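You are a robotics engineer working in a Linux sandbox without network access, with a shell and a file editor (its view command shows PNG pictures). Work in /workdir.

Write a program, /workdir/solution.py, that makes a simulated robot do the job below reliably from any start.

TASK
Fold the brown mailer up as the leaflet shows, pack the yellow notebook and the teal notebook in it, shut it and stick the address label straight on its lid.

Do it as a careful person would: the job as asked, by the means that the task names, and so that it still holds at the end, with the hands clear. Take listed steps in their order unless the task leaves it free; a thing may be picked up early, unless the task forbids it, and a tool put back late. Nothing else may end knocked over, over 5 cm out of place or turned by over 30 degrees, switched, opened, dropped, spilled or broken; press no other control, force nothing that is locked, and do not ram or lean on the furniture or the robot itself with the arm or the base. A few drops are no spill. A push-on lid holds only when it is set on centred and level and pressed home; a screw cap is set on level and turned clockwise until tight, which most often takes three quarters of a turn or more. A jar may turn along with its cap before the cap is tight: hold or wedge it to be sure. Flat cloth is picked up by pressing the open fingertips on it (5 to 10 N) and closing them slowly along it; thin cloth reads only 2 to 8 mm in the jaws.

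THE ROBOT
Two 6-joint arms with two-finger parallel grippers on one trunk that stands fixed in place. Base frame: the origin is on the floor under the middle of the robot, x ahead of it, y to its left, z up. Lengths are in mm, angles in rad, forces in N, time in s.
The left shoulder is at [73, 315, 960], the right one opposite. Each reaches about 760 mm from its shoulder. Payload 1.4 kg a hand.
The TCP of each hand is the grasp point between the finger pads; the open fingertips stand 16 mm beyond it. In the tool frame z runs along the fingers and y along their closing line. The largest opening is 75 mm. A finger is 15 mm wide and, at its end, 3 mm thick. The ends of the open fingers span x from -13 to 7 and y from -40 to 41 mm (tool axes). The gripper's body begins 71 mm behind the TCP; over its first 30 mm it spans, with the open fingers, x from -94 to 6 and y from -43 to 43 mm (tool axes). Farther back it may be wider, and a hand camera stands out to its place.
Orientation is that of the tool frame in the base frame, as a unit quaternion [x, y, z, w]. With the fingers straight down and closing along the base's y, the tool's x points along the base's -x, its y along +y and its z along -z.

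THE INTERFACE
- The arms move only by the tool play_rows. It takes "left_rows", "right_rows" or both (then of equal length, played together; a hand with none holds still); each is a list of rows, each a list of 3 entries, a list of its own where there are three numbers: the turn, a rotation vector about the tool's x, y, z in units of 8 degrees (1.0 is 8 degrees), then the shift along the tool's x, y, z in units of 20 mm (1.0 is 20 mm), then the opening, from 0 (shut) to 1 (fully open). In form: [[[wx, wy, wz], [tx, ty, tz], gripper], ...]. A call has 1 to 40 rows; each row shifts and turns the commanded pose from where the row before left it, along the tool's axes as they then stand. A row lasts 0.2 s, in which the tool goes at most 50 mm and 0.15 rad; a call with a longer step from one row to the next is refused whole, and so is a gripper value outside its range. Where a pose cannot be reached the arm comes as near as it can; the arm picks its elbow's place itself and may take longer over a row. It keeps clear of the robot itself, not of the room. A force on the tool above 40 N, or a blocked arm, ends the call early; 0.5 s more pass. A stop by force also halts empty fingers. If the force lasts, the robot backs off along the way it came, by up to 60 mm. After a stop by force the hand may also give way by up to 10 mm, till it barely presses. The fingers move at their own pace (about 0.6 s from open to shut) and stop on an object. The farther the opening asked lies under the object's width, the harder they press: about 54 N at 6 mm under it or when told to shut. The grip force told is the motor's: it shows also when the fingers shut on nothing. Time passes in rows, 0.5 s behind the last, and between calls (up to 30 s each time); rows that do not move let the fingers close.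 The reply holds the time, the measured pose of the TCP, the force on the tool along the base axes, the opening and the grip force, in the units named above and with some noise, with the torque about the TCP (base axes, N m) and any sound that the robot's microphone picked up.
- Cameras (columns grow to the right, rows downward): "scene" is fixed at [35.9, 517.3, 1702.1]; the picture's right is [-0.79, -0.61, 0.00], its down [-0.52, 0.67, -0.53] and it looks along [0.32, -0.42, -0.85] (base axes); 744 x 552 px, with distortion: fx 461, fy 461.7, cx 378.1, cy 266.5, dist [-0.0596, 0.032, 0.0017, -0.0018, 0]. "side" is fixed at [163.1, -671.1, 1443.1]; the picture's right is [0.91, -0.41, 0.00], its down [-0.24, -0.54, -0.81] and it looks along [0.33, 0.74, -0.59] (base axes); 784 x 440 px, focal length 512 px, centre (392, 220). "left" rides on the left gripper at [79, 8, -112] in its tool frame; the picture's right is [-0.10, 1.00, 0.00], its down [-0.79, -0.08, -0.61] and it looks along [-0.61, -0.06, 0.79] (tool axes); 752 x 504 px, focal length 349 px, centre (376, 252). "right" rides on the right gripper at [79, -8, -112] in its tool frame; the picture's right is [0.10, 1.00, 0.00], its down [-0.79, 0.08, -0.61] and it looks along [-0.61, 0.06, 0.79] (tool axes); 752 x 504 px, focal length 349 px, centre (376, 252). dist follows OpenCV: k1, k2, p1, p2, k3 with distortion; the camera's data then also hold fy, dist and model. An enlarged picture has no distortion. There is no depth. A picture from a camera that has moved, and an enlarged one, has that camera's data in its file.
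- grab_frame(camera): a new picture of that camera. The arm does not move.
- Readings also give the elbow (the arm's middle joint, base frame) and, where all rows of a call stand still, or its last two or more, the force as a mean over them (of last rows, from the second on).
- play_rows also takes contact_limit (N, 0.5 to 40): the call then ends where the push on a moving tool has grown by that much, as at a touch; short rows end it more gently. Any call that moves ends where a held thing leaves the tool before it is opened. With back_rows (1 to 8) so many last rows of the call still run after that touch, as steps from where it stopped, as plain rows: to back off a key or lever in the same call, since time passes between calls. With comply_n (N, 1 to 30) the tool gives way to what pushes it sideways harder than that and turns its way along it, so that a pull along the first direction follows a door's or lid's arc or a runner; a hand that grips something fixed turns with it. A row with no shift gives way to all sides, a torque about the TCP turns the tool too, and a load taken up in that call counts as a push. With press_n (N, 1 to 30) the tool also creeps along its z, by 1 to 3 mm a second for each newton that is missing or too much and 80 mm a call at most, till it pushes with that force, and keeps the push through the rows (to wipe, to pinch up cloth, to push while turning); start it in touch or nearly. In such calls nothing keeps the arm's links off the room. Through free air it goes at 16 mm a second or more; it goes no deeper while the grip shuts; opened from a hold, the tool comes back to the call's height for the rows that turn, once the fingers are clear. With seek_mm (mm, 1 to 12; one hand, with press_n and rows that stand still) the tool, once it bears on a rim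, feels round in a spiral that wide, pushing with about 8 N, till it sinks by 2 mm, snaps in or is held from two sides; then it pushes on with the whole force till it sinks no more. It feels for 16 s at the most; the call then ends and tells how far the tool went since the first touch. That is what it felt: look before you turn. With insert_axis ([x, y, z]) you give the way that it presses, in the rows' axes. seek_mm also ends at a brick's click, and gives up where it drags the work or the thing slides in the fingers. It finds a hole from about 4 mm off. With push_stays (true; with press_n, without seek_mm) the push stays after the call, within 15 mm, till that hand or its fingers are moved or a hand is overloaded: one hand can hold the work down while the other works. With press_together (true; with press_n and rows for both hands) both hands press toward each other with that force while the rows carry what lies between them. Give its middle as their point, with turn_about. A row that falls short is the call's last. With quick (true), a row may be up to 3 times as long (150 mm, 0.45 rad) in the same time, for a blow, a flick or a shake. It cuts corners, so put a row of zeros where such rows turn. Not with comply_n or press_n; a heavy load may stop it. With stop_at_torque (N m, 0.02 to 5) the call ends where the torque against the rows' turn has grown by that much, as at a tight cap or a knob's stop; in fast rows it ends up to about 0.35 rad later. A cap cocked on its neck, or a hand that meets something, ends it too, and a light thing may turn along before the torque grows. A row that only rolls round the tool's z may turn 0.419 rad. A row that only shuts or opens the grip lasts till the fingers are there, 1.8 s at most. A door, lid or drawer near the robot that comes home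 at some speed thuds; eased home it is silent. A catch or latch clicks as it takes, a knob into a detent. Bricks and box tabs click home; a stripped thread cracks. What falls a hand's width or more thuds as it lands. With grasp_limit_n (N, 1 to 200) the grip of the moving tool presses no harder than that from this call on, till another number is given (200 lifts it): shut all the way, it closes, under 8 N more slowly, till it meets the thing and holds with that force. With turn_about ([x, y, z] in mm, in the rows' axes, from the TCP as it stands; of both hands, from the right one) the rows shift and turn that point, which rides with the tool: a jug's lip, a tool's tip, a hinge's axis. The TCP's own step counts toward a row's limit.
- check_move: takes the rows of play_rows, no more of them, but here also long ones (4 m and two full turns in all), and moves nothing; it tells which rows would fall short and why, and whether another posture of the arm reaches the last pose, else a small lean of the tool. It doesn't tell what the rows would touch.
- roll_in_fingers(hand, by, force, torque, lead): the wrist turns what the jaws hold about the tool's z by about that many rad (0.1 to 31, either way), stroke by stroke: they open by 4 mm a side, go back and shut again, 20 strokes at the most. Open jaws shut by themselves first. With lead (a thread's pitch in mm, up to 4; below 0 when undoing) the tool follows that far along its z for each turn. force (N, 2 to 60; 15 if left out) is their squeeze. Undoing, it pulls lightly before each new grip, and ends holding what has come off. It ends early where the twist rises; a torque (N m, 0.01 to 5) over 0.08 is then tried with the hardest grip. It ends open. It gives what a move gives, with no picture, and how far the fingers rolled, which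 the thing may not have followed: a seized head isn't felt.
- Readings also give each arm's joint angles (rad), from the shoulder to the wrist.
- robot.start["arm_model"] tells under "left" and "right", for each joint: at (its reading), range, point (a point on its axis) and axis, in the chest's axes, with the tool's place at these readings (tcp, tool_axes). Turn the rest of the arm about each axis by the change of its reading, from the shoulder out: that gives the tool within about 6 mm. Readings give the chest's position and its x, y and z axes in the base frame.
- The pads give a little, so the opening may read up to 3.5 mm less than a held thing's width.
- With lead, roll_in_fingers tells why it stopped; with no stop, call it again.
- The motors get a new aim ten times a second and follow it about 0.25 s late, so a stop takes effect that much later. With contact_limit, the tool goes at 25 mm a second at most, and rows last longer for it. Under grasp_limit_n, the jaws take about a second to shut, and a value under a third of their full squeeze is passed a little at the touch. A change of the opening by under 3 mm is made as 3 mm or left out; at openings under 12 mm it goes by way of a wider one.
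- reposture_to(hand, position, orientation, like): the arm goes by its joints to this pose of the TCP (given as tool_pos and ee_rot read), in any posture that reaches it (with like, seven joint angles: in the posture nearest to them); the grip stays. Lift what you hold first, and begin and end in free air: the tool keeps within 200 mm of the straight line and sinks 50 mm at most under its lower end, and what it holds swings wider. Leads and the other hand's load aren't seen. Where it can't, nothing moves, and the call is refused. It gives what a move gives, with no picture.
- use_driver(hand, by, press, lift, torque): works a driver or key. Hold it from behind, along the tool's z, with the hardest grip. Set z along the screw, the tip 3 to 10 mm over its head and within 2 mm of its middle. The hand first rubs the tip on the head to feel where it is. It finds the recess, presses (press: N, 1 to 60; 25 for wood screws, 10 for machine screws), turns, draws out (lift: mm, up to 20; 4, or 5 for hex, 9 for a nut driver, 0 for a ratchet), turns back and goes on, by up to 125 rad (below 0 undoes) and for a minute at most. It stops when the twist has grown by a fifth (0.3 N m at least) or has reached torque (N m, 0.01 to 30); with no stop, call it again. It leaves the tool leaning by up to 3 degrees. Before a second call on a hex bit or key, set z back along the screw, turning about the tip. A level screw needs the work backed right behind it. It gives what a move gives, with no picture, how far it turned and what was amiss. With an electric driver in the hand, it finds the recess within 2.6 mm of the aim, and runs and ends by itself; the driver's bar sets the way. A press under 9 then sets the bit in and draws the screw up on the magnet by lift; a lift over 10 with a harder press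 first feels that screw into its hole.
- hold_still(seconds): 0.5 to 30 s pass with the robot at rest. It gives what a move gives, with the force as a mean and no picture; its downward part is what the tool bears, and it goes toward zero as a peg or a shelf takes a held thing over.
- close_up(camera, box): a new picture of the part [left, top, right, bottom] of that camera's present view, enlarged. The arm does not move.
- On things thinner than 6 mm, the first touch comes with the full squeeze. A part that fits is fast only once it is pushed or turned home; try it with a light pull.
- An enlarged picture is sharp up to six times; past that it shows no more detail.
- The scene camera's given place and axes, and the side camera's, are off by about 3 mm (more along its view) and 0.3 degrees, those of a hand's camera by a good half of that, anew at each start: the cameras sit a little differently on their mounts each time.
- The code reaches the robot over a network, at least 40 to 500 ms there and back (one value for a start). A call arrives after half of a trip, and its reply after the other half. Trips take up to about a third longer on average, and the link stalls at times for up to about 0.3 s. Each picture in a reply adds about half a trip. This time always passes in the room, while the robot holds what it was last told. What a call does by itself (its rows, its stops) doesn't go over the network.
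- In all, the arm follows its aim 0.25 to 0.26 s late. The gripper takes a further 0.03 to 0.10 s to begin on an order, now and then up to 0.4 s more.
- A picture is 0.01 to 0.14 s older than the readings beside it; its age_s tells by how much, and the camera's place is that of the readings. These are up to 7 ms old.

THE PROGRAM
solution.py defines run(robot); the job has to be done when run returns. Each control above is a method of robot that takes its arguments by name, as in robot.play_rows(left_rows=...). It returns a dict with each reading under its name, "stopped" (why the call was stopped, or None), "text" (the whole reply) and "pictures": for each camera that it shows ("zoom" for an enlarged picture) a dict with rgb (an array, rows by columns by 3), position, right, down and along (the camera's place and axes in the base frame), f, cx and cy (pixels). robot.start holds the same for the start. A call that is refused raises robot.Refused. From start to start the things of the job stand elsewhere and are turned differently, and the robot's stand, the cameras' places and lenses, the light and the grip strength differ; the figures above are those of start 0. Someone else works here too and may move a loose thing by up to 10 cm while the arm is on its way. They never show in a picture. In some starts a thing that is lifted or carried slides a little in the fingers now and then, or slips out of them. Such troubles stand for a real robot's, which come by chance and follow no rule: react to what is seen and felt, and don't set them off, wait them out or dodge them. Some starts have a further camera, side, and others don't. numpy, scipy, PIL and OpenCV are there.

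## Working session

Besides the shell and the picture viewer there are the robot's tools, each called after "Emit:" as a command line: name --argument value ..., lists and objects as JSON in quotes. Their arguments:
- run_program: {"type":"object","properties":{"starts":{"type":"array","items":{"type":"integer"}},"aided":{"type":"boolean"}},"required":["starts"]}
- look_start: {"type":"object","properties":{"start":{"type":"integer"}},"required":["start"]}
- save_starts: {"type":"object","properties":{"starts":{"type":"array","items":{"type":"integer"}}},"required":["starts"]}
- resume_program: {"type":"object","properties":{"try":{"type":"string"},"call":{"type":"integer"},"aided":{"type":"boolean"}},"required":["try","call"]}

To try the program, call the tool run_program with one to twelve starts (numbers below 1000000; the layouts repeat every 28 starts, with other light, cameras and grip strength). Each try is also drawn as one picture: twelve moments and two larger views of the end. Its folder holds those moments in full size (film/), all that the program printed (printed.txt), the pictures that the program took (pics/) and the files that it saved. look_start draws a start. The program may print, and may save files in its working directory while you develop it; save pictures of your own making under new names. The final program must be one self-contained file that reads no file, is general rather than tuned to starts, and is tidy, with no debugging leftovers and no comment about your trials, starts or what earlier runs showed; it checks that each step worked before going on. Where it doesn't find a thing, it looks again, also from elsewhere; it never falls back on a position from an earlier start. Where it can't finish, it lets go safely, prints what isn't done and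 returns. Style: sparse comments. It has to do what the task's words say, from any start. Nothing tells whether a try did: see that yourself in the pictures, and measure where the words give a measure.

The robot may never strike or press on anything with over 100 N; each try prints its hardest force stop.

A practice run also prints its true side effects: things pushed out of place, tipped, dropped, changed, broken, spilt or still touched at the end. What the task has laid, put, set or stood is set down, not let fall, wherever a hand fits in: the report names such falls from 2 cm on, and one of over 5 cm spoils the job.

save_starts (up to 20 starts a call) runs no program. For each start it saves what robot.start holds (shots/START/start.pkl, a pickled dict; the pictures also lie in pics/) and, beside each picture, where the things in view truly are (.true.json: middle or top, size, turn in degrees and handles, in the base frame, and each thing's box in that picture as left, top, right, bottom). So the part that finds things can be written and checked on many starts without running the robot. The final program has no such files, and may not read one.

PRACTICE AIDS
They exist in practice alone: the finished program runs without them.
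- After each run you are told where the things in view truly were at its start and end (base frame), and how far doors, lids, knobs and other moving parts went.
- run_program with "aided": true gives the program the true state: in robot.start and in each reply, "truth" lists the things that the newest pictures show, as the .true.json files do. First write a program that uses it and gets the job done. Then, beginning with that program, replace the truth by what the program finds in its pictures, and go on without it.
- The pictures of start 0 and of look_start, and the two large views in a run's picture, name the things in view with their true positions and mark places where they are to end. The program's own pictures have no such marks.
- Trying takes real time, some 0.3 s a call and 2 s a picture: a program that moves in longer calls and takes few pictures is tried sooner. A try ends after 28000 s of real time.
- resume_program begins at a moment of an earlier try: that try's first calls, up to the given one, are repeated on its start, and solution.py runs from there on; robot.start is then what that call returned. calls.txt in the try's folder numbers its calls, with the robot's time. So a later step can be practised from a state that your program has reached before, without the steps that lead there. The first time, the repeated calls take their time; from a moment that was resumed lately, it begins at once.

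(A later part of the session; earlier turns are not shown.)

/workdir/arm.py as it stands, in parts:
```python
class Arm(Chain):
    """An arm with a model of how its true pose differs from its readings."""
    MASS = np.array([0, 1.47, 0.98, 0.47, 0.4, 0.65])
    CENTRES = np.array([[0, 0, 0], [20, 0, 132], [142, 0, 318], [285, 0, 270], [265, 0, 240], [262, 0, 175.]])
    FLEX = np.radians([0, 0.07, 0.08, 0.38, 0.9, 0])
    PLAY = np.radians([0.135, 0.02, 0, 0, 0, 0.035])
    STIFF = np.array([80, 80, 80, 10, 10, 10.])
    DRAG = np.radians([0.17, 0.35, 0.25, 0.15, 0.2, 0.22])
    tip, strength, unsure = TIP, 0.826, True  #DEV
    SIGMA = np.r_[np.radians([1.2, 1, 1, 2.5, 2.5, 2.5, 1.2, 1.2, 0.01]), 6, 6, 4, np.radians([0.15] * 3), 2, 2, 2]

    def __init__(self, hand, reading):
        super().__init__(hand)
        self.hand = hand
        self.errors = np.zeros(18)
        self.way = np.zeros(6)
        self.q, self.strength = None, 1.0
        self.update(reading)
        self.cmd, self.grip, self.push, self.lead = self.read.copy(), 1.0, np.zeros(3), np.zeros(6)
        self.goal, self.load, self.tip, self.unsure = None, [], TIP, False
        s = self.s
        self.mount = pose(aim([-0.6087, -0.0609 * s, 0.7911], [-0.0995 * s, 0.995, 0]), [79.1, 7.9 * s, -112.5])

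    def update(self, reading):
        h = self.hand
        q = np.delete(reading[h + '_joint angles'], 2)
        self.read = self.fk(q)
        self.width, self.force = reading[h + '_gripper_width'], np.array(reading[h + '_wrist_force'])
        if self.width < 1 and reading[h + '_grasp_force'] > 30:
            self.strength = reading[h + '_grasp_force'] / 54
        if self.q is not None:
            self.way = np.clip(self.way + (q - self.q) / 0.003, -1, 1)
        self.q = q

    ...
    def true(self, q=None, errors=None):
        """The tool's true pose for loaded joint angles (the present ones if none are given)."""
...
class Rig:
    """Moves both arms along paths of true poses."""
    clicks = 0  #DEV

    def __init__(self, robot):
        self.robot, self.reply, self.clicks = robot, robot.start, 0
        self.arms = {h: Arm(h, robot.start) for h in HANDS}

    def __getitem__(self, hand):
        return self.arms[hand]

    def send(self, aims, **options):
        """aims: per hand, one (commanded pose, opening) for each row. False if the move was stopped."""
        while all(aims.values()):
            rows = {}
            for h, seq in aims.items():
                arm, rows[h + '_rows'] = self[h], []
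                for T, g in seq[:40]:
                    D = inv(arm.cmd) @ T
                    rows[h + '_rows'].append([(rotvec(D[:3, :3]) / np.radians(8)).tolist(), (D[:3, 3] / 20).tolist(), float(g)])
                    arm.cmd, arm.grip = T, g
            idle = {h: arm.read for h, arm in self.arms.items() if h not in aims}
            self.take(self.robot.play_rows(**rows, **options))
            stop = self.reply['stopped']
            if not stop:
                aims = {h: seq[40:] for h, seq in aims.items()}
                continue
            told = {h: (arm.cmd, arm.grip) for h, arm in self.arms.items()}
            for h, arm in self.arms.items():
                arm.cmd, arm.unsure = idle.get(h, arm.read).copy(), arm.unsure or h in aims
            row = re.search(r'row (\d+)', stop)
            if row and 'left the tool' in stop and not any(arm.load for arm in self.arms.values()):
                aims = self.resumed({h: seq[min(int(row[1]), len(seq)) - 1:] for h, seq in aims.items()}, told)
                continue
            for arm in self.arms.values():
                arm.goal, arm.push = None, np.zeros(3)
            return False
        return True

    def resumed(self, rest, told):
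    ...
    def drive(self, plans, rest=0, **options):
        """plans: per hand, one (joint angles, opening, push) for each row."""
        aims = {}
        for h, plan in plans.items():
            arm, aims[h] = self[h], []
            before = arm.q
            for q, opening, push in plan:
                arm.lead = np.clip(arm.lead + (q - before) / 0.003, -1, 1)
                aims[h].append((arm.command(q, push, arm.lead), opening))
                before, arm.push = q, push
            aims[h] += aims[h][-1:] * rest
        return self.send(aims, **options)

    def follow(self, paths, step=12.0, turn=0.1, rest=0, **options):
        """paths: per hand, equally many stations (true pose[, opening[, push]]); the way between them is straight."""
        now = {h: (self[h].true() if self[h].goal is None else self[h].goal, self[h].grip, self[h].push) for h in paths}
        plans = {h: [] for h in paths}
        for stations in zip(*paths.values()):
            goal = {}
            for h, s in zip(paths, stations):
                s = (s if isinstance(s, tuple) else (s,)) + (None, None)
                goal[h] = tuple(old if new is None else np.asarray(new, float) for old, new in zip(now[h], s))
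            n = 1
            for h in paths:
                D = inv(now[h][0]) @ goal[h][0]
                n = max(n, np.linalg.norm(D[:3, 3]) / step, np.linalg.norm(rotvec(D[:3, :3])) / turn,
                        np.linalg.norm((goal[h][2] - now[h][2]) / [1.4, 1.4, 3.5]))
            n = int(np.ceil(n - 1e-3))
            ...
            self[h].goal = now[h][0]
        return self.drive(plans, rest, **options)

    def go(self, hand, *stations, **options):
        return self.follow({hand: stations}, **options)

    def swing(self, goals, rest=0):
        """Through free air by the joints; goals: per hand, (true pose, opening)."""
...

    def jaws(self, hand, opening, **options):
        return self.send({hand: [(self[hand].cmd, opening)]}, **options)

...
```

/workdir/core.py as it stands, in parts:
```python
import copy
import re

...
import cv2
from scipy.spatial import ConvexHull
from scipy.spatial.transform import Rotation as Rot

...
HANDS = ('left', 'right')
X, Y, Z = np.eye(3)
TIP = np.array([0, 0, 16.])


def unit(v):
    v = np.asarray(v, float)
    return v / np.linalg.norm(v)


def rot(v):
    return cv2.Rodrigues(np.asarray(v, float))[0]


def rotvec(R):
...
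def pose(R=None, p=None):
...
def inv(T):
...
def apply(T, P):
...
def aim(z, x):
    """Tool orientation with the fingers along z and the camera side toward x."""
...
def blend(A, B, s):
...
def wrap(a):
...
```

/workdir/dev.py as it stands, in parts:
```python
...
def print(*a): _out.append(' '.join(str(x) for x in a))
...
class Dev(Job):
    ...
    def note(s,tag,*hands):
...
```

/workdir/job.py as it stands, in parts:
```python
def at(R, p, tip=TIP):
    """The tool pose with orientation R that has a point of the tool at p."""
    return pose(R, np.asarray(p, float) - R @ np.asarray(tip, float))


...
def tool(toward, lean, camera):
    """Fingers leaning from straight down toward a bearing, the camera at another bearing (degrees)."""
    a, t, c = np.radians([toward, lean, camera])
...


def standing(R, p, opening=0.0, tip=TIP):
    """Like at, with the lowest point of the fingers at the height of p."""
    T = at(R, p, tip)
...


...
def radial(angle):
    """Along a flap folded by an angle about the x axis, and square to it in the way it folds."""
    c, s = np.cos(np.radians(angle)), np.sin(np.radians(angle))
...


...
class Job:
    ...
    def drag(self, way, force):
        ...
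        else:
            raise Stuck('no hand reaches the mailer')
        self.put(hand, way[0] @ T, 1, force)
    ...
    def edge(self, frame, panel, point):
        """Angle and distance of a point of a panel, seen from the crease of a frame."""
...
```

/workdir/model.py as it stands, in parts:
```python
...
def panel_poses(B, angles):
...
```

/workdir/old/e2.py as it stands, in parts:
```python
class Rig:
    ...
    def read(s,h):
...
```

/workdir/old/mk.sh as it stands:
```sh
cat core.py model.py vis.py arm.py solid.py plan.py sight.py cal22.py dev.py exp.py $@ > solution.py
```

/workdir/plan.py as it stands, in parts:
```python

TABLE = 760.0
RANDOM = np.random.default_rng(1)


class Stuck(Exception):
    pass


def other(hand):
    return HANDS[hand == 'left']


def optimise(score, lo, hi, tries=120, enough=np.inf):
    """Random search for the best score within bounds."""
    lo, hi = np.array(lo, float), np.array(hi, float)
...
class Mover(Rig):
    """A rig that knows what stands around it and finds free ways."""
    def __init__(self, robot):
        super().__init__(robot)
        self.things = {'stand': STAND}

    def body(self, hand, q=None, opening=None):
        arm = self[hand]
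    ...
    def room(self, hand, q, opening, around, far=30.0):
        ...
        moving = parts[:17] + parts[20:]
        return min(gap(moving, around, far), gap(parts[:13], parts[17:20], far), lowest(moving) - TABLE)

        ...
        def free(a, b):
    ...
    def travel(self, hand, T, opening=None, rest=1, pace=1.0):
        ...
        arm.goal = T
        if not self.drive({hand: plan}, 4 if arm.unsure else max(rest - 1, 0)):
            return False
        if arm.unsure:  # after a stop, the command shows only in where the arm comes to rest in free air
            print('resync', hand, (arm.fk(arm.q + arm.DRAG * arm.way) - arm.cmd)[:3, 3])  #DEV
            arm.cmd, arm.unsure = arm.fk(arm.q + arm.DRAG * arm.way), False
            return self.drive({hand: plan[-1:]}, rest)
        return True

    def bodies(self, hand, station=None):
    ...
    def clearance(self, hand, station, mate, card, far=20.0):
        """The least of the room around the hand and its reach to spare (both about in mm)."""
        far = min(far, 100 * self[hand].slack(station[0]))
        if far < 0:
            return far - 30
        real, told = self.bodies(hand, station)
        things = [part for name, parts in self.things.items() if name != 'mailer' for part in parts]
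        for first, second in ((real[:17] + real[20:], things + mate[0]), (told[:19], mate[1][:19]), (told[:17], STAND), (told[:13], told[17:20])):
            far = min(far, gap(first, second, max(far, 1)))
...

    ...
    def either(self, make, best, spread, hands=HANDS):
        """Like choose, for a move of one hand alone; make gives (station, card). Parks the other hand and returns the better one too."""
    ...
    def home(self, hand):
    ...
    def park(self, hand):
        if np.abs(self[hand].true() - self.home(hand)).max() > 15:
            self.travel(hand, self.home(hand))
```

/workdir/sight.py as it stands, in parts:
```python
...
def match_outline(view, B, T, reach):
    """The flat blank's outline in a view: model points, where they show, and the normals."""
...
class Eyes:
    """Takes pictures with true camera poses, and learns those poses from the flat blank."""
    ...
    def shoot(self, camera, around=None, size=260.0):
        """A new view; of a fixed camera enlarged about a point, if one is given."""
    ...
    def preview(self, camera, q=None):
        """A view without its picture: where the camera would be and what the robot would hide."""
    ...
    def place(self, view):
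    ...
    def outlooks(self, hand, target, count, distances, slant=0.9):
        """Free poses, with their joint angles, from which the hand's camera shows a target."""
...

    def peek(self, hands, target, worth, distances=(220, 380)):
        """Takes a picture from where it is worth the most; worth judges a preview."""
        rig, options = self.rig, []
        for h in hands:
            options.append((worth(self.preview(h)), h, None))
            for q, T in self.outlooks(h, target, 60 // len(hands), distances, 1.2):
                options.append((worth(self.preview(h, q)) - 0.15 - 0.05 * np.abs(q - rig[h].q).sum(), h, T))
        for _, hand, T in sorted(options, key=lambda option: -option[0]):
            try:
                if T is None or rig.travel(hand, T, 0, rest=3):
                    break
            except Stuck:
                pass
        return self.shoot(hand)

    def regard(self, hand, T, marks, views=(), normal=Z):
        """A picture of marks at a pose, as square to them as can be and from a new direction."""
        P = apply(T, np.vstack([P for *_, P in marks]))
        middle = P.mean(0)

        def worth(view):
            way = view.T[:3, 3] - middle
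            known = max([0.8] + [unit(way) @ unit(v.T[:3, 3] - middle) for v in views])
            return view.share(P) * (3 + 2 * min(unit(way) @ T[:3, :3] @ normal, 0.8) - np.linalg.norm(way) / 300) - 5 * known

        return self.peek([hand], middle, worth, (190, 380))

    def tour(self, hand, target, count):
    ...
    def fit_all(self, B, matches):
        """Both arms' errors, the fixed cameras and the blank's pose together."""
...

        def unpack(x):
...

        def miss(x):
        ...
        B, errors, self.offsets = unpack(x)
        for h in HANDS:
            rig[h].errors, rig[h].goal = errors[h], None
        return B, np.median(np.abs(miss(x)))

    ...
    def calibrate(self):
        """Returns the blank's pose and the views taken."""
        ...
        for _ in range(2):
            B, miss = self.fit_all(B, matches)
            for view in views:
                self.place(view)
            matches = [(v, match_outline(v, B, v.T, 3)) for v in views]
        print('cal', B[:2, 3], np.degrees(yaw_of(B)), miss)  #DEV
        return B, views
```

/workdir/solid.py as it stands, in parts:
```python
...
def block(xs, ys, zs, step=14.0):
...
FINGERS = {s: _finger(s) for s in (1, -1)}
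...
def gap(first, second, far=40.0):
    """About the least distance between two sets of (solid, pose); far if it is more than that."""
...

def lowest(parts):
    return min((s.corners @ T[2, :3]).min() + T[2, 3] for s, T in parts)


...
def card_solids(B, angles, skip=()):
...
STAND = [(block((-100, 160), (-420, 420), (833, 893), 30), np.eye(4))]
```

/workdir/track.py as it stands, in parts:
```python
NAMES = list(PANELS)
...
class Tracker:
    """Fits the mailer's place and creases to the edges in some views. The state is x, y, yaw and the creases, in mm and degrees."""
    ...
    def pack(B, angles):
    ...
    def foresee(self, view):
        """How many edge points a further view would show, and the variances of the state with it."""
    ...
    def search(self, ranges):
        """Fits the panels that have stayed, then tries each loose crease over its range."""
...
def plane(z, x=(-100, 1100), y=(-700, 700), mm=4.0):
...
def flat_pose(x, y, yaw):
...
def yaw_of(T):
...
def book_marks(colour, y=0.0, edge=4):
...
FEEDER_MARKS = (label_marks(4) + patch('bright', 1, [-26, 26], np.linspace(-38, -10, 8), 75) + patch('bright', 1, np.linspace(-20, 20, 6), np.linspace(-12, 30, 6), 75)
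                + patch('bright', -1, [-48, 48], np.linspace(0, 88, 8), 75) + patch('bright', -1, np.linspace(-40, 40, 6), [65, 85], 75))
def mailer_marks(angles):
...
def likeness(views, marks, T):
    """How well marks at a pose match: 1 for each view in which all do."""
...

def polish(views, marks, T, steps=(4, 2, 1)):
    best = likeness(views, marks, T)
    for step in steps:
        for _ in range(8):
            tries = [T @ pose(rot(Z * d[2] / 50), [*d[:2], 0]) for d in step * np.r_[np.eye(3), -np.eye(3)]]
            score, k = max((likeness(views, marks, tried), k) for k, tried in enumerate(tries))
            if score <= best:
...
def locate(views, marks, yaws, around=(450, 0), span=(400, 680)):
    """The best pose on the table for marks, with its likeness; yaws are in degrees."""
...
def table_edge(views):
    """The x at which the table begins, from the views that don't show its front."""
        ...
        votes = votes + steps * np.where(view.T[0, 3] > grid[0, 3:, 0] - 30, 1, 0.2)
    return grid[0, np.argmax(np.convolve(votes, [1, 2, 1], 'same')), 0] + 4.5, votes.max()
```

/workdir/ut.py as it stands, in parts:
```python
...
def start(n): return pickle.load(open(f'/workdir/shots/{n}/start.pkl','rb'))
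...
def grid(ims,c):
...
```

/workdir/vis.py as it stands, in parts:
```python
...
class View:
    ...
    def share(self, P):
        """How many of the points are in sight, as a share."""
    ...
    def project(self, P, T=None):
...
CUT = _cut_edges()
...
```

View /workdir/v/a.jpg

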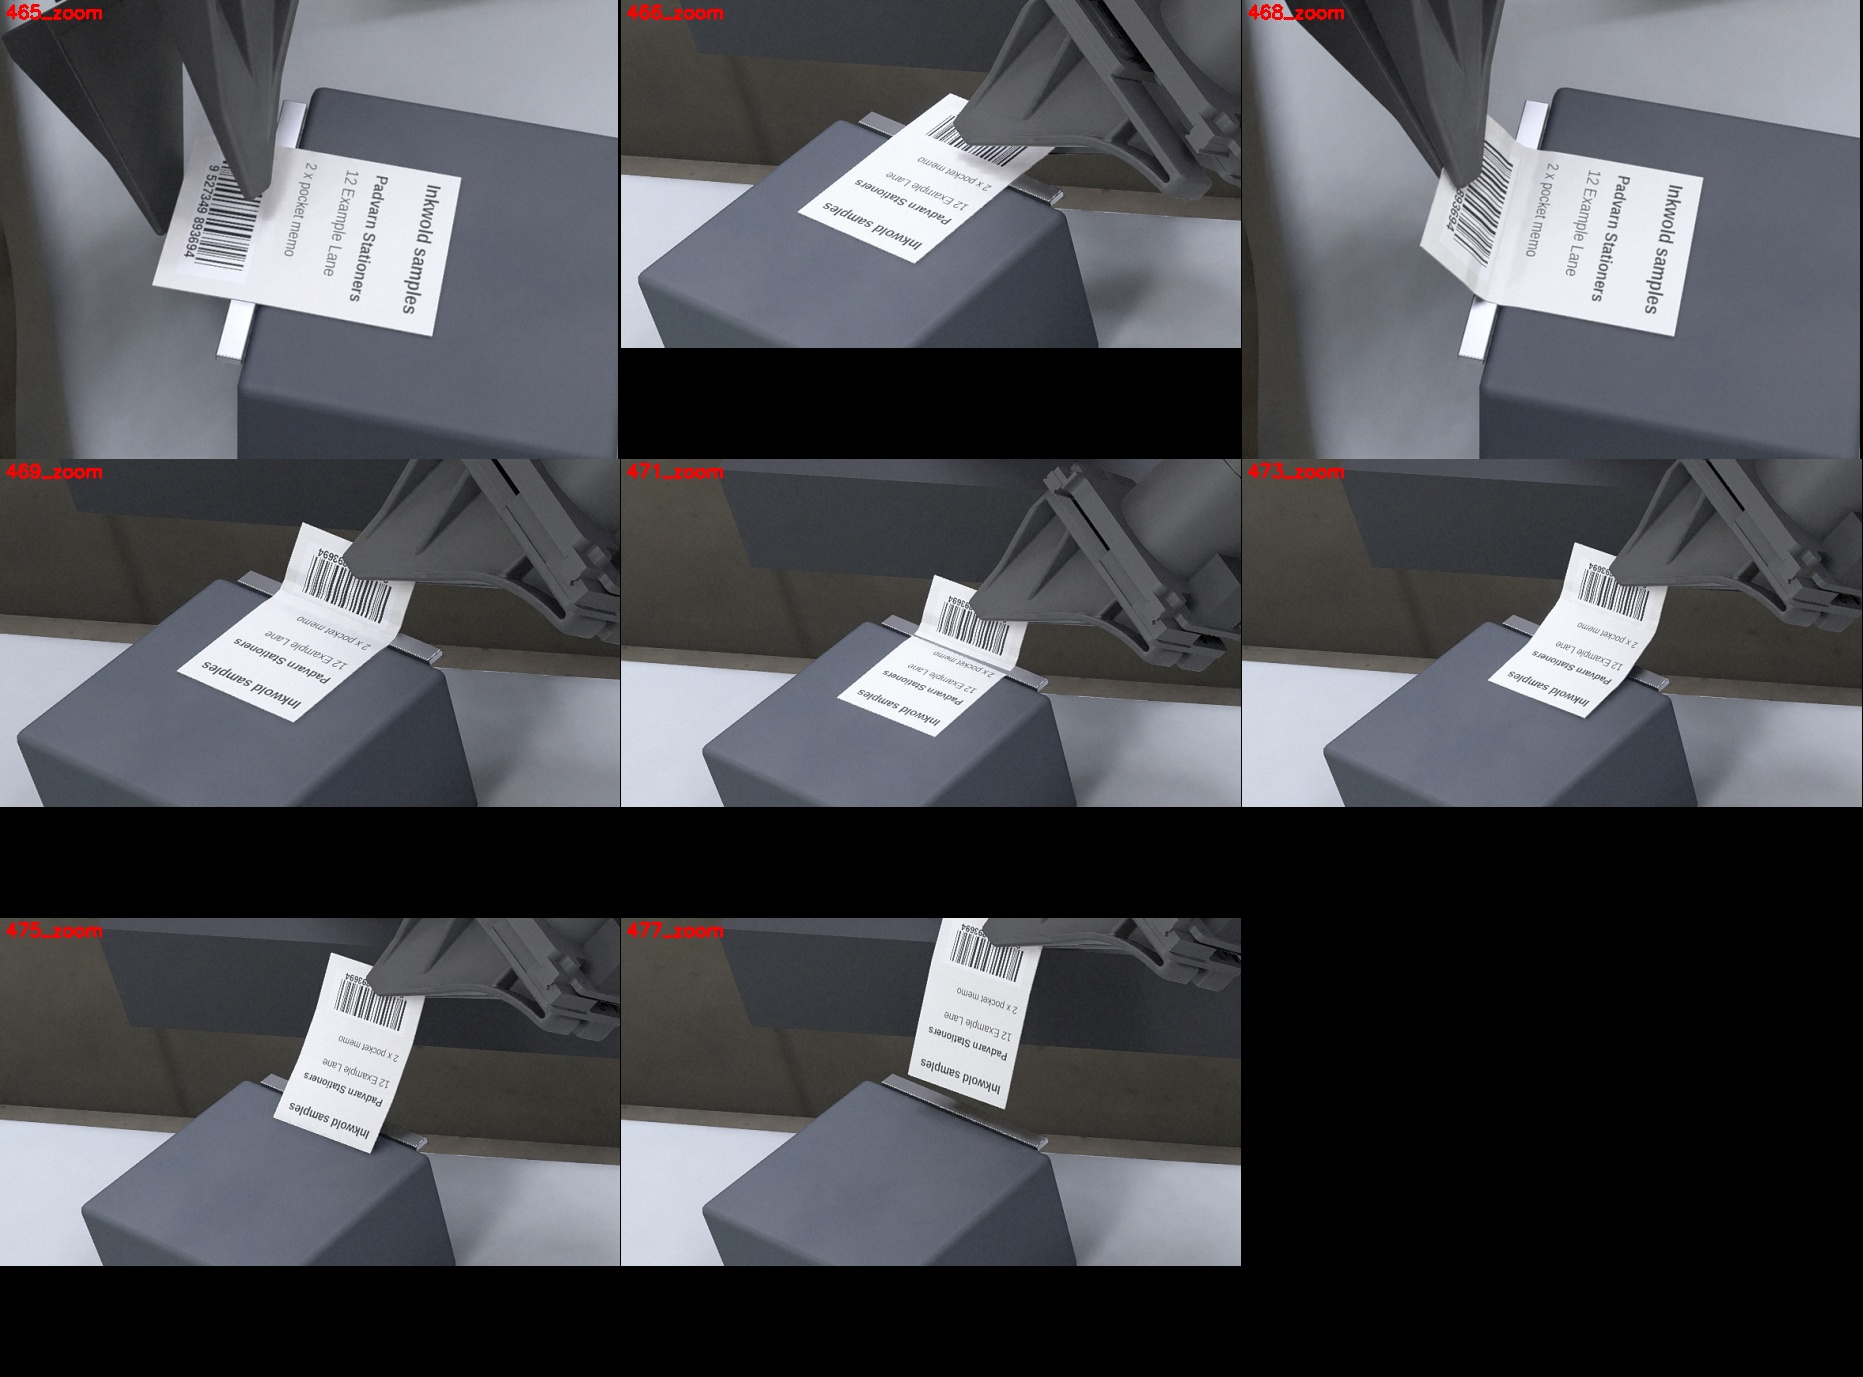

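```bash
cd /workdir
python - <<'P'
import re
def sub(f,a,b,n=1):
    s=open(f).read(); assert s.count(a)>=1,(f,a); open(f,'w').write(s.replace(a,b) if n==0 else s.replace(a,b,n))
sub('core.py',"TIP = np.array([0, 0, 16.])\n","""TIP = np.array([0, 0, 16.])
TABLE = 760.0
RANDOM = np.random.default_rng(1)


class Stuck(Exception):
    pass


def other(hand):
    return HANDS[hand == 'left']
""")
sub('plan.py','''

TABLE = 760.0
RANDOM = np.random.default_rng(1)


class Stuck(Exception):
    pass


def other(hand):
    return HANDS[hand == 'left']

''','\n')
sub('arm.py',"    tip, strength, unsure = TIP, 0.826, True  #DEV\n","")
sub('arm.py',"    clicks = 0  #DEV\n","")
sub('arm.py',"        self.q, self.strength = None, 1.0\n","        self.q = None\n")
sub('arm.py',"""        self.width, self.force = reading[h + '_gripper_width'], np.array(reading[h + '_wrist_force'])
        if self.width < 1 and reading[h + '_grasp_force'] > 30:
            self.strength = reading[h + '_grasp_force'] / 54
""","        self.width = reading[h + '_gripper_width']\n")
sub('arm.py',''' for each row. False if the move was stopped."""''',''' for each row."""''')
sub('arm.py',"""            return False
        return True
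""","""            raise Stuck(stop)
""")
sub('arm.py',"        return self.send(aims, **options)","        self.send(aims, **options)")
sub('arm.py',"        return self.drive(plans, rest, **options)","        self.drive(plans, rest, **options)")
sub('arm.py',"        return self.follow({hand: stations}, **options)","        self.follow({hand: stations}, **options)")
sub('arm.py',"        return self.send({hand: [(self[hand].cmd, opening)]}, **options)","        self.send({hand: [(self[hand].cmd, opening)]}, **options)")
s=open('arm.py').read(); a=s.index("    def swing("); b=s.index("    def jaws("); open('arm.py','w').write(s[:a]+s[b:])
sub('solid.py','''def lowest(parts):
    return min((s.corners @ T[2, :3]).min() + T[2, 3] for s, T in parts)
''','''def corners(parts):
    return np.vstack([apply(T, solid.corners) for solid, T in parts])


def lowest(parts):
    return corners(parts)[:, 2].min()
''')
sub('plan.py',"        self.things = {'stand': STAND}\n","""        self.things = {'stand': STAND}
        self.floor, self.rim, self.depth = TABLE + 105, 0.0, 640.0  # bounds that hold until the table has been seen
""")
sub('plan.py',"        return min(gap(moving, around, far), gap(parts[:13], parts[17:20], far), lowest(moving) - TABLE)",
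"""        points = corners(moving)
        return min(gap(moving, around, far), gap(parts[:13], parts[17:20], far), points[:, 2].min() - self.floor, self.depth - points[:, 0].max())""")
sub('plan.py',"""        if not self.drive({hand: plan}, 4 if arm.unsure else max(rest - 1, 0)):
            return False
""","""        self.drive({hand: plan}, 4 if arm.unsure else max(rest - 1, 0))
""")
sub('plan.py',"""            return self.drive({hand: plan[-1:]}, rest)
        return True
""","""            self.drive({hand: plan[-1:]}, rest)
""")
sub('plan.py',"""        if far < 0:
            return far - 30
""","""        if far < 0:
            return far - 30
        if station[2][2] < -3:
            far = min(far, apply(station[0], TIP)[0] - self.rim - 6)
""")
sub('plan.py',"""            self.travel(hand, self.home(hand))
""","""            self.travel(hand, self.home(hand))

    def clear(self):
        for hand in sorted(HANDS, key=lambda h: -self[h].true()[2, 3]):
            self.park(hand)
""")
sub('sight.py','''    def peek(self, hands, target, worth, distances=(220, 380)):
        """Takes a picture from where it is worth the most; worth judges a preview."""
        rig, options = self.rig, []
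        for h in hands:
            options.append((worth(self.preview(h)), h, None))
            for q, T in self.outlooks(h, target, 60 // len(hands), distances, 1.2):
                options.append((worth(self.preview(h, q)) - 0.15 - 0.05 * np.abs(q - rig[h].q).sum(), h, T))
        for _, hand, T in sorted(options, key=lambda option: -option[0]):
            try:
                if T is None or rig.travel(hand, T, 0, rest=3):
                    break
            except Stuck:
                pass
        return self.shoot(hand)

    def regard(self, hand, T, marks, views=(), normal=Z):
        """A picture of marks at a pose, as square to them as can be and from a new direction."""
        P = apply(T, np.vstack([P for *_, P in marks]))
        middle = P.mean(0)

        def worth(view):
            way = view.T[:3, 3] - middle
            known = max([0.8] + [unit(way) @ unit(v.T[:3, 3] - middle) for v in views])
            return view.share(P) * (3 + 2 * min(unit(way) @ T[:3, :3] @ normal, 0.8) - np.linalg.norm(way) / 300) - 5 * known

        return self.peek([hand], middle, worth, (190, 380))
''','''    def peek(self, hands, target, worth, views=(), distances=(220, 380)):
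        """Takes a picture from where it is worth the most, and not from the direction of the views; worth judges a preview."""
        rig, options = self.rig, []
        for h in hands:
            for q, T in [(None, None)] + self.outlooks(h, target, 50 // len(hands), distances, 1.2):
                view = self.preview(h, q)
                known = max([0.8] + [unit(view.T[:3, 3] - target) @ unit(v.T[:3, 3] - target) for v in views])
                options.append((worth(view) - 8 * known - (0 if q is None else 0.15 + 0.05 * np.abs(q - rig[h].q).sum()), h, T))
        for _, hand, T in sorted(options, key=lambda option: -option[0]):
            if T is None:
                break
            with contextlib.suppress(Stuck):
                rig.travel(hand, T, 0, rest=3)
                break
        return self.shoot(hand)

    def regard(self, hand, T, marks, views=(), normal=Z, distances=(190, 380)):
        """A picture of marks at a pose, fairly square to them."""
        P = apply(T, np.vstack([P for *_, P in marks]))

        def worth(view):
            way = view.T[:3, 3] - P.mean(0)
            return view.share(P) * (4 + 2 * min(abs(unit(way) @ T[:3, :3] @ normal), 0.85) - np.linalg.norm(way) / 300)

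        return self.peek([hand], P.mean(0), worth, views, distances)

    def scan(self, hand, views=()):
        """A picture of the hand's half of the table."""
        P = plane(TABLE + 60, (280, 660), (-180, 181), 45).reshape(-1, 3) + 320 * self.rig[hand].s * Y
        return self.peek([hand], P.mean(0), lambda view: 6 * view.share(P), views, (340, 480))
''')
sub('sight.py',"""        for h in HANDS:
            self.rig.park(h)
        views = [self.shoot(c) for c in self.whole]""","""        self.rig.clear()
        views = [self.shoot(c) for c in self.whole]""")
sub('sight.py',"""        print('cal', B[:2, 3], np.degrees(yaw_of(B)), miss)  #DEV
""","""        print('cal', B[:2, 3], np.degrees(yaw_of(B)), np.round(misses, 2).tolist())  #DEV
        if np.mean(misses > 1.2) > 0.2:
            raise Stuck('the pictures of the mailer do not agree')
""")
sub('sight.py',"            B, miss = self.fit_all(B, matches)\n            for view in views:\n                self.place(view)\n            matches = [(v, match_outline(v, B, v.T, 3)) for v in views]\n",
"""            B = self.fit_all(B, matches)
            for view in views:
                self.place(view)
            misses = np.array([np.median(np.abs(((v.project(apply(B, P)) - seen) * n).sum(1))) for v, (P, seen, n) in matches if len(P)])
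            matches = [(v, match_outline(v, B, v.T, 3)) for v in views]
""")
sub('sight.py',"        return B, np.median(np.abs(miss(x)))","        return B")
sub('core.py',"import copy\n","import contextlib\nimport copy\n")
sub('core.py',"from scipy.spatial import ConvexHull\n","from scipy.ndimage import grey_erosion\nfrom scipy.spatial import ConvexHull\n")
sub('track.py','''def polish(views, marks, T, steps=(4, 2, 1)):
    best = likeness(views, marks, T)
    for step in steps:
        for _ in range(8):
            tries = [T @ pose(rot(Z * d[2] / 50), [*d[:2], 0]) for d in step * np.r_[np.eye(3), -np.eye(3)]]
''','''def polish(views, marks, T, steps=(4, 2, 1), lift=0.0):
    """Climbs to the best likeness by turning and shifting in the marks' plane, and out of it with lift."""
    best, moves = likeness(views, marks, T), np.diag([0.02, 1, 1, lift])
    for step in steps:
        for _ in range(8):
            tries = [T @ pose(rot(Z * d[0]), d[1:]) for d in step * np.r_[moves, -moves]]
''')
P
cat > bench.py <<'E'


BOOK = block((-73, 73), (-4, 4), (-47, 47))
HOLDER = block((-60, 60), (-52, 52), (-1.5, 32))
FEEDER = [block((-60, 60), (-9, 99), (-1.5, 73.5)), block((-50, 50), (-19, -9), (63.5, 73.5))]
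LABEL = block((-30, 30), (-42.5, 42.5), (-1, 1))
SLOTS = {'teal': np.array([0, -28, 53.5]), 'yellow': np.array([0, 28, 53.5])}
FRONT, BACK, SIDE = pose(rot(Z * np.pi), -62.5 * Y), pose(None, 62.5 * Y), pose(rot(-Z * np.pi / 2), 98.2 * X)
NOBODY = ([], [])


def at(R, p, tip=TIP):
    """The tool pose with orientation R that has a point of the tool at p."""
    return pose(R, np.asarray(p, float) - R @ np.asarray(tip, float))


def up(height):
    return pose(None, height * Z)


def tool(toward, lean, camera):
    """Fingers leaning from straight down toward a bearing, the camera at another bearing (degrees)."""
    a, t, c = np.radians([toward, lean, camera])
    return rot(t * np.array([np.sin(a), -np.cos(a), 0])) @ aim(-Z, [np.cos(c), np.sin(c), 0])


def standing(R, p, opening=0.0):
    """Like at, with the lowest point of the fingers at the height of p."""
    T = at(R, p)
    return up(p[2] - lowest([(f, T @ pose(None, [0, s * 37.5 * opening, 0])) for s in (1, -1) for f in FINGERS[s]])) @ T


def station(frame, T, opening=0.0, push=0 * Z):
    """A tool pose with its opening and push, given in a frame that may be a mirror image."""
    return frame @ T @ np.diag([1, np.sign(np.linalg.det(frame)), 1, 1]), opening, frame[:3, :3] @ push


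def radial(angle):
    """Along a flap folded by an angle about the x axis, and square to it in the way it folds."""
    c, s = np.cos(np.radians(angle)), np.sin(np.radians(angle))
    return np.array([0, c, s]), np.array([0, -s, c])


class Routes:
    """The cheapest ways along which the mailer can slide, on a grid of x, y and yaw."""
    NEXT = np.stack(np.mgrid[-1:2, -1:2, -1:2], -1)
    LENGTHS = np.linalg.norm(NEXT * [15, 15, 26], axis=-1)

    def __init__(self, angles, things, rim, depth, x):
        self.grid = np.stack(np.meshgrid(x + np.arange(-90, 181, 15), np.arange(-345, 346, 15), np.arange(0, 360, 10), indexing='ij'), -1)
        self.outline = np.vstack([apply(T, CUT[name][0]) for name, T in panel_poses(np.eye(4), angles).items()])[::4]
        self.rim, free = rim, np.zeros((400, 250), np.uint8)
        free[:, 30:int(depth / 4)] = 1
        for parts in things:
            cv2.fillConvexPoly(free, cv2.convexHull(np.int32(corners(parts)[:, :2] / 4 + [0, 200])), 0)
        self.room = 4 * (cv2.distanceTransform(free, cv2.DIST_L2, 5) - cv2.distanceTransform(1 - free, cv2.DIST_L2, 5))
        self.tolls = np.array([self.toll(row) for row in self.grid])
        self.tolls[[0, -1]] = self.tolls[:, [0, -1]] = 1e4

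    def toll(self, places):
        """What it costs to come near other things or the table's edge."""
        P = (places[..., :1] + 1j * places[..., 1:2]) + np.exp(1j * np.radians(places[..., 2:])) * (self.outline[:, 0] + 1j * self.outline[:, 1])
        room = self.room[np.clip(P.imag / 4 + 200, 0, 399).astype(int), np.clip(P.real / 4, 0, 249).astype(int)].min(-1)
        overhang = self.rim + 68 - np.minimum(P.real.mean(-1) + 15, places[..., 0])
        return (np.maximum(35 - room, 0) / 6) ** 2 + 20 * np.maximum(5 - room, 0) + (np.maximum(overhang, 0) / 4) ** 2

    def spread(self, place):
        self.start = np.unravel_index(np.abs((self.grid - place + [0, 0, 180]) % [1e4, 1e4, 360] - [0, 0, 180]).sum(-1).argmin(), self.tolls.shape)
        self.start = np.unravel_index(np.linalg.norm(apart(self.grid, place), axis=-1).argmin(), self.tolls.shape)
        self.costs = np.full(self.tolls.shape, 1e7)
        self.costs[self.start] = 0
        for _ in range(60):
            self.costs = np.minimum(self.costs, self.tolls + grey_erosion(self.costs, structure=-self.LENGTHS, mode='wrap'))

    def way_to(self, cell):
        """The poses that lead to a cell, without the start."""
        way = []
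        while self.costs[cell] > 0:
            way.insert(0, placed(self.grid[cell]))
            cells = (cell + self.NEXT.reshape(-1, 3)) % self.costs.shape
            cell = tuple(cells[np.argmin(self.costs[tuple(cells.T)] + np.where(self.LENGTHS > 0, self.LENGTHS, 1e7).ravel())])
        return way


def placed(place):
    return flat_pose(*place[:2], np.radians(place[2]))


def apart(places, place):
    d = places - np.asarray(place, float)
    d[..., 2] = np.degrees(wrap(np.radians(d[..., 2])))
    return d


class Bench:
    """Knows where things stand, and slides the mailer to where the hands have room."""
    FINE = np.r_[0.7, 0.7, 0.5, [1.5] * (len(NAMES) - 1)]

    def __init__(self, robot):
        self.rig = Mover(robot)
        self.eyes = Eyes(self.rig)
        self.B, self.angles, self.loose, self.locked = None, dict.fromkeys(NAMES[1:], 0.0), {}, []
        self.holder, self.feeder, self.waiting = None, None, list(SLOTS)
        self.depth, self.wary = 630.0, False

    def survey(self):
        rig, eyes = self.rig, self.eyes
        self.B, views = eyes.calibrate()
        self.update()
        views += [eyes.shoot(c) for c in eyes.offsets]
        for hand in HANDS:
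            views.append(eyes.scan(hand))
            rig.park(hand)
        self.find_holder(views)
        self.find_feeder(views)
        self.depth = max(self.depth, corners(rig.things['mailer'])[:, 0].max() + 10)
        rig.floor, rig.rim = TABLE, table_edge(views)
        rig.depth = max(self.depth + 25, self.holder[0, 3] + 125, self.feeder[0, 3] + 60)

    def find(self, what, marks, T, views=(), normal=Z):
        """Looks at a thing from new places until two pictures agree on where it is; T is where it was last seen."""
        yaws, fresh = np.arange(0, 360, 6) if T is None else np.degrees(yaw_of(T)) + np.arange(-48, 49, 6), []
        T = locate(views, marks, yaws)[1] if T is None else T
        for attempt in range(8):
            hand = HANDS[attempt % 2 if attempt in (3, 4) else int(T[1, 3] < 0)]
            self.rig.park(other(hand))
            fresh.append(self.eyes.scan(hand, views) if attempt in (3, 4) else self.eyes.regard(hand, T, marks, fresh, normal))
            if attempt:
                T = polish(fresh, marks, locate([*views, *fresh], marks, yaws)[1], (2, 1))[1]
                self.found(what, T, [likeness([v], marks, T) for v in fresh])  #DEV
                if likeness(fresh[-2:], marks, T) > 0.9:
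                    return T
        raise Stuck(f'the {what} is not in sight')

    def find_holder(self, views=()):
        marks = [mark for colour in self.waiting for mark in book_marks(colour, SLOTS[colour][1])]
        self.holder = self.find('notebook holder', marks, self.holder, views, unit(Y + Z))
        self.stock()

    def stock(self):
        self.rig.things['holder'] = [(HOLDER, self.holder)] + [(BOOK, self.holder @ pose(None, SLOTS[colour])) for colour in self.waiting]

    def find_feeder(self, views=()):
        self.feeder = self.find('label', FEEDER_MARKS, self.feeder, views)
        self.rig.things['feeder'] = [(part, self.feeder) for part in FEEDER]

    def update(self):
        coming = {name: middle for name, (_, middle, _) in self.loose.items()}
        self.rig.things['mailer'] = card_solids(self.B, self.angles) + (card_solids(self.B, {**self.angles, **coming}) if coming else [])

    def expect(self, **outcomes):
        """Notes the lowest, likeliest and highest angle at which creases will rest after the coming move."""
        self.loose.update(outcomes)
        self.update()

    def tracker(self, views, B, shift, ranges):
        fast = [name + tag for tag in self.locked for name in ('fear', 'bear', 'outer', 'top', 'inner')]
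        covered = [name for name in fast if 'ear' in name] + ['wingL', 'wingR', 'tuck'] * (self.angles['lid'] > 60)
        sigma = [0.3 if name in fast + covered else np.ptp(ranges[name]) / 2 if name in ranges else 3 for name in NAMES[1:]]
        return Tracker(views, Tracker.pack(B, self.angles), np.r_[shift, shift, shift / 2, sigma], covered)

    def track(self, views, shift, ranges):
        """The best fit to some views, with its quality; a poor one is tried again from a rough search."""
        fits = []
        for widened in range(3):
            B = self.B
            if widened:
                B = locate(views, mailer_marks(self.angles), np.degrees(yaw_of(B)) + np.arange(-44, 45, 4), B[:2, 3], 140)[1]
            if widened == 2:
                ranges = {name: (-30, 130) for name in NAMES[1:] if name[-1] not in self.locked or 'wing' in name}
            tracker = self.tracker(views, B, shift, ranges)
            fits.append((tracker.search(ranges) - 0.04 * widened, tracker))
            if max(quality for quality, _ in fits) > (0.72, 0.55, 0)[widened]:
                break
        return max(fits, key=lambda fit: fit[0])

    def look(self, hands=HANDS, shift=6.0):
        """Measures the mailer; each picture is taken from where it tells the most."""
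        eyes, ranges = self.eyes, {name: (low, high) for name, (low, _, high) in self.loose.items()}
        self.angles.update({name: middle for name, (_, middle, _) in self.loose.items()})
        tracker, views = self.tracker([], self.B, shift, ranges), []
        middle = corners(card_solids(self.B, self.angles)).mean(0)
        wanted = [0, 1, 2] + [NAMES.index(name) + 2 for name in ranges]
        worth = lambda view: -0.5 * np.log(tracker.foresee(view)[1] + self.FINE ** 2) @ np.where(np.isin(np.arange(len(self.FINE)), wanted), 1, 0.3)
        for attempt in range(5):
            views = views[-2:] + [eyes.peek(hands, middle, worth, views)]
            if not attempt:
                count, camera = max([(0, '')] + [(tracker.foresee(eyes.preview(c))[0], c) for c in eyes.offsets])
                views += [eyes.shoot(camera, middle, 280)] if count > 50 else []
            quality, fit = self.track(views, shift, ranges)
            sure = np.all(np.diag(fit.spread)[wanted] < 6 * self.FINE[wanted] ** 2) and len(views) > 1
            self.looked(quality, fit, views, sure)  #DEV
            if quality > (0.6 if attempt < 3 else 0.45) and (sure or attempt):
                self.B, angles = fit.unpack(fit.state)
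                self.angles.update(angles)
                self.loose = {}
                return self.update()
            tracker = fit if quality > 0.6 else tracker
        raise Stuck('the mailer is not in sight')

    def approach(self, hand, T, opening):
        """Goes to a pose near the mailer, and makes sure that it has not been moved meanwhile."""
        self.rig.travel(hand, T, opening, rest=2)
        if self.wary and not self.loose:
            self.wary, tracker = False, self.tracker([self.eyes.shoot(hand)], self.B, 2.0, {})
            tracker.fit((5, 4, 3))
            self.glanced(tracker)  #DEV
            if tracker.found.sum() < 0.4 * (tracker.sought.sum() - 30):
                raise Stuck('the mailer has been moved')

    def put(self, hand, T, opening, force):
        self.approach(hand, up(30) @ T, opening)
        self.rig.go(hand, (up(4) @ T, opening, 0 * Z), (T, opening, -force * Z), step=10)

    def lift(self, hand, height=60):
        T = self.rig[hand].true()
        self.rig.go(hand, (T, None, 0 * Z), up(height) @ T, step=15)

    def frame(self, side):
        return self.B @ np.diag([side, 1., 1, 1])

    def settle(self, *options):
        """Slides the mailer until the hands have room. Each option is (y, yaw, stations): the place liked best, and
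        the (hands, station) that must be possible for the mailer as it stands. Returns the number of the one reached."""
        rig, x, before, known = self.rig, max(400, self.rig.rim + 72), inv(self.B), {}
        routes = Routes(self.angles, [rig.things['holder'], rig.things['feeder']], rig.rim, self.depth, x)

        def dislike(k, places):
            return 2 * routes.toll(places) + np.abs(apart(places, [x, *options[k][:2]])) @ [1 / 3, 1 / 8, 1 / 1.5]

        def cramp(k, place):
            if (k, *place) not in known:
                D = placed(place) @ before
                rooms = [max(rig.clearance(h, (D @ T, opening, D[:3, :3] @ push), NOBODY, [], 16) for h in hands) for hands, (T, opening, push) in options[k][2]]
                known[(k, *place)] = sum((16 - room) ** 2 / 4 for room in rooms)
            return known[(k, *place)]

        dislikes = np.array([[dislike(k, row) for row in routes.grid] for k in range(len(options))])
        for _ in range(12):
            here = Tracker.pack(self.B, self.angles)[:3]
            stay, option = min((dislike(k, here) + cramp(k, here), k) for k in range(len(options)))
            routes.spread(here)
            costs, best, goal = dislikes + 0.04 * routes.costs, stay - 10, None
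            for i in np.argsort(costs, axis=None)[:400]:
                k, *cell = np.unravel_index(i, costs.shape)
                if costs.flat[i] >= best:
                    break
                cost = costs.flat[i] + cramp(k, routes.grid[tuple(cell)])
                if cost < best:
                    best, goal = cost, tuple(cell)
            print('settle', here, round(stay), '->', goal and routes.grid[goal], round(best), len(known))  #DEV
            if goal is None:
                break
            way = routes.way_to(goal) or [placed(routes.grid[goal])]
            self.carry(way) if self.angles['front'] > 70 and self.angles['lid'] < 30 else self.drag(way[:5][-1])
        return option

    def drag(self, goal):
        """Slides the mailer toward a pose with two fingertips on it; it follows them only in part."""
        rig, options, force = self.rig, [], 10
        way = [blend(self.B, goal, s) for s in np.linspace(0, 1.25, 6)]
        height = 49.5 if self.angles['lid'] > 60 else 1.5
        for hand in HANDS:
            for x, y, camera in np.ndindex(3, 6 if self.angles['back'] < 3 else 2, 12):
                T = standing(tool(0, 0, 30 * camera), [40 * x - 40, 40 * y - 20, height], 1.0)
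                slack = np.minimum.accumulate([min(rig[hand].slack(B @ T), ((B @ T)[0, 3] - rig.rim - 30) / 100) for B in way])
                n = int(np.sum(slack >= 0.1))
                if n > 1:
                    options.append((n + min(slack[n - 1], 0.4) - np.hypot(40 * x - 40, 40 * y - 60) / 400, n, hand, T))
        for _, n, hand, T in sorted(options, key=lambda option: -option[0]):
            moments = [((B @ T, 1, -force * Z), NOBODY, card_solids(B, self.angles, ['floor']) if self.angles['back'] > 60 > self.angles['lid'] else []) for B in way[:n]]
            if all(rig.clearance(hand, *moment) > 6 for moment in moments):
                break
        else:
            raise Stuck('no hand reaches the mailer')
        rig.park(other(hand))
        self.put(hand, self.B @ T, 1, force)
        stations = []
        for A, B in zip(way, way[1:n]):
            move, turn = (B @ T - A @ T)[:3, 3], 37 * abs(wrap(yaw_of(B) - yaw_of(A)))
            stations.append((B @ T, 1, force * (0.45 * move / np.hypot(np.linalg.norm(move), turn) - Z)))
        rig.go(hand, *stations, step=14, turn=0.1, rest=2)
        self.note('dragged', hand)  #DEV
        self.B = blend(self.B, way[n - 1], 0.72)
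        self.update()
        self.lift(hand, 35)
        self.look([hand], 15)

    def carry(self, way):
        """Takes the mailer by its front wall and slides it along as much of a way as one grip allows."""
        rig, angle = self.rig, self.angles['front']
        way = [self.B] + [way[i] for i in np.unique(np.round(np.linspace(-1, len(way) - 1, 6)[1:]).clip(0).astype(int))]
        grip = lambda x, slant, camera, lean: FRONT @ at(rot(X * np.radians(angle - 90 + lean)) @ tool(0, slant, 180 * (camera > 0)), x * X + 24 * radial(angle + lean)[0])
        for n in range(len(way), 1, -1):
            moments = [(B, rise, card_solids(B, self.angles, ['front'])) for B, rise in [(way[n - 1], 38), (way[0], 38)] + [(B, 0) for B in way[:n]]]
            with contextlib.suppress(Stuck):
                hand, found = rig.either(lambda *x: [((up(rise) @ B @ grip(*x), 0.3, 0 * Z), card) for B, rise, card in moments], [0, 0, 0, 12], [55, 25, 50, 10])
                break
        else:
            raise Stuck('no hand reaches the front wall')
        T = grip(*found)
        self.approach(hand, up(38) @ self.B @ T, 0.5)
        rig.go(hand, self.B @ T)
        rig.jaws(hand, 0, grasp_limit_n=20)
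        self.note('gripped', hand)  #DEV
        rig.go(hand, *[B @ T for B in way[1:n]], step=18, rest=2)
        self.B = way[n - 1]
        self.update()
        rig.jaws(hand, 0.5, grasp_limit_n=200)
        rig.go(hand, up(38) @ self.B @ T)
        self.look([hand])
E
python - <<'P'
s=open('/workdir/bench.py').read()
s=s.replace("""        self.start = np.unravel_index(np.abs((self.grid - place + [0, 0, 180]) % [1e4, 1e4, 360] - [0, 0, 180]).sum(-1).argmin(), self.tolls.shape)
        self.start = np.unravel_index(np.linalg.norm(apart(self.grid, place), axis=-1).argmin(), self.tolls.shape)
        self.costs = np.full(self.tolls.shape, 1e7)
        self.costs[self.start] = 0
""","""        self.costs = np.full(self.tolls.shape, 1e7)
        self.costs.flat[np.linalg.norm(apart(self.grid, place), axis=-1).argmin()] = 0
""")
open('/workdir/bench.py','w').write(s)
s=open('/workdir/track.py').read()
s=s.replace(", 0] + 4.5, votes.max()",", 0] + 4.5")
open('/workdir/track.py','w').write(s)
P
```

```text
(no output)
```

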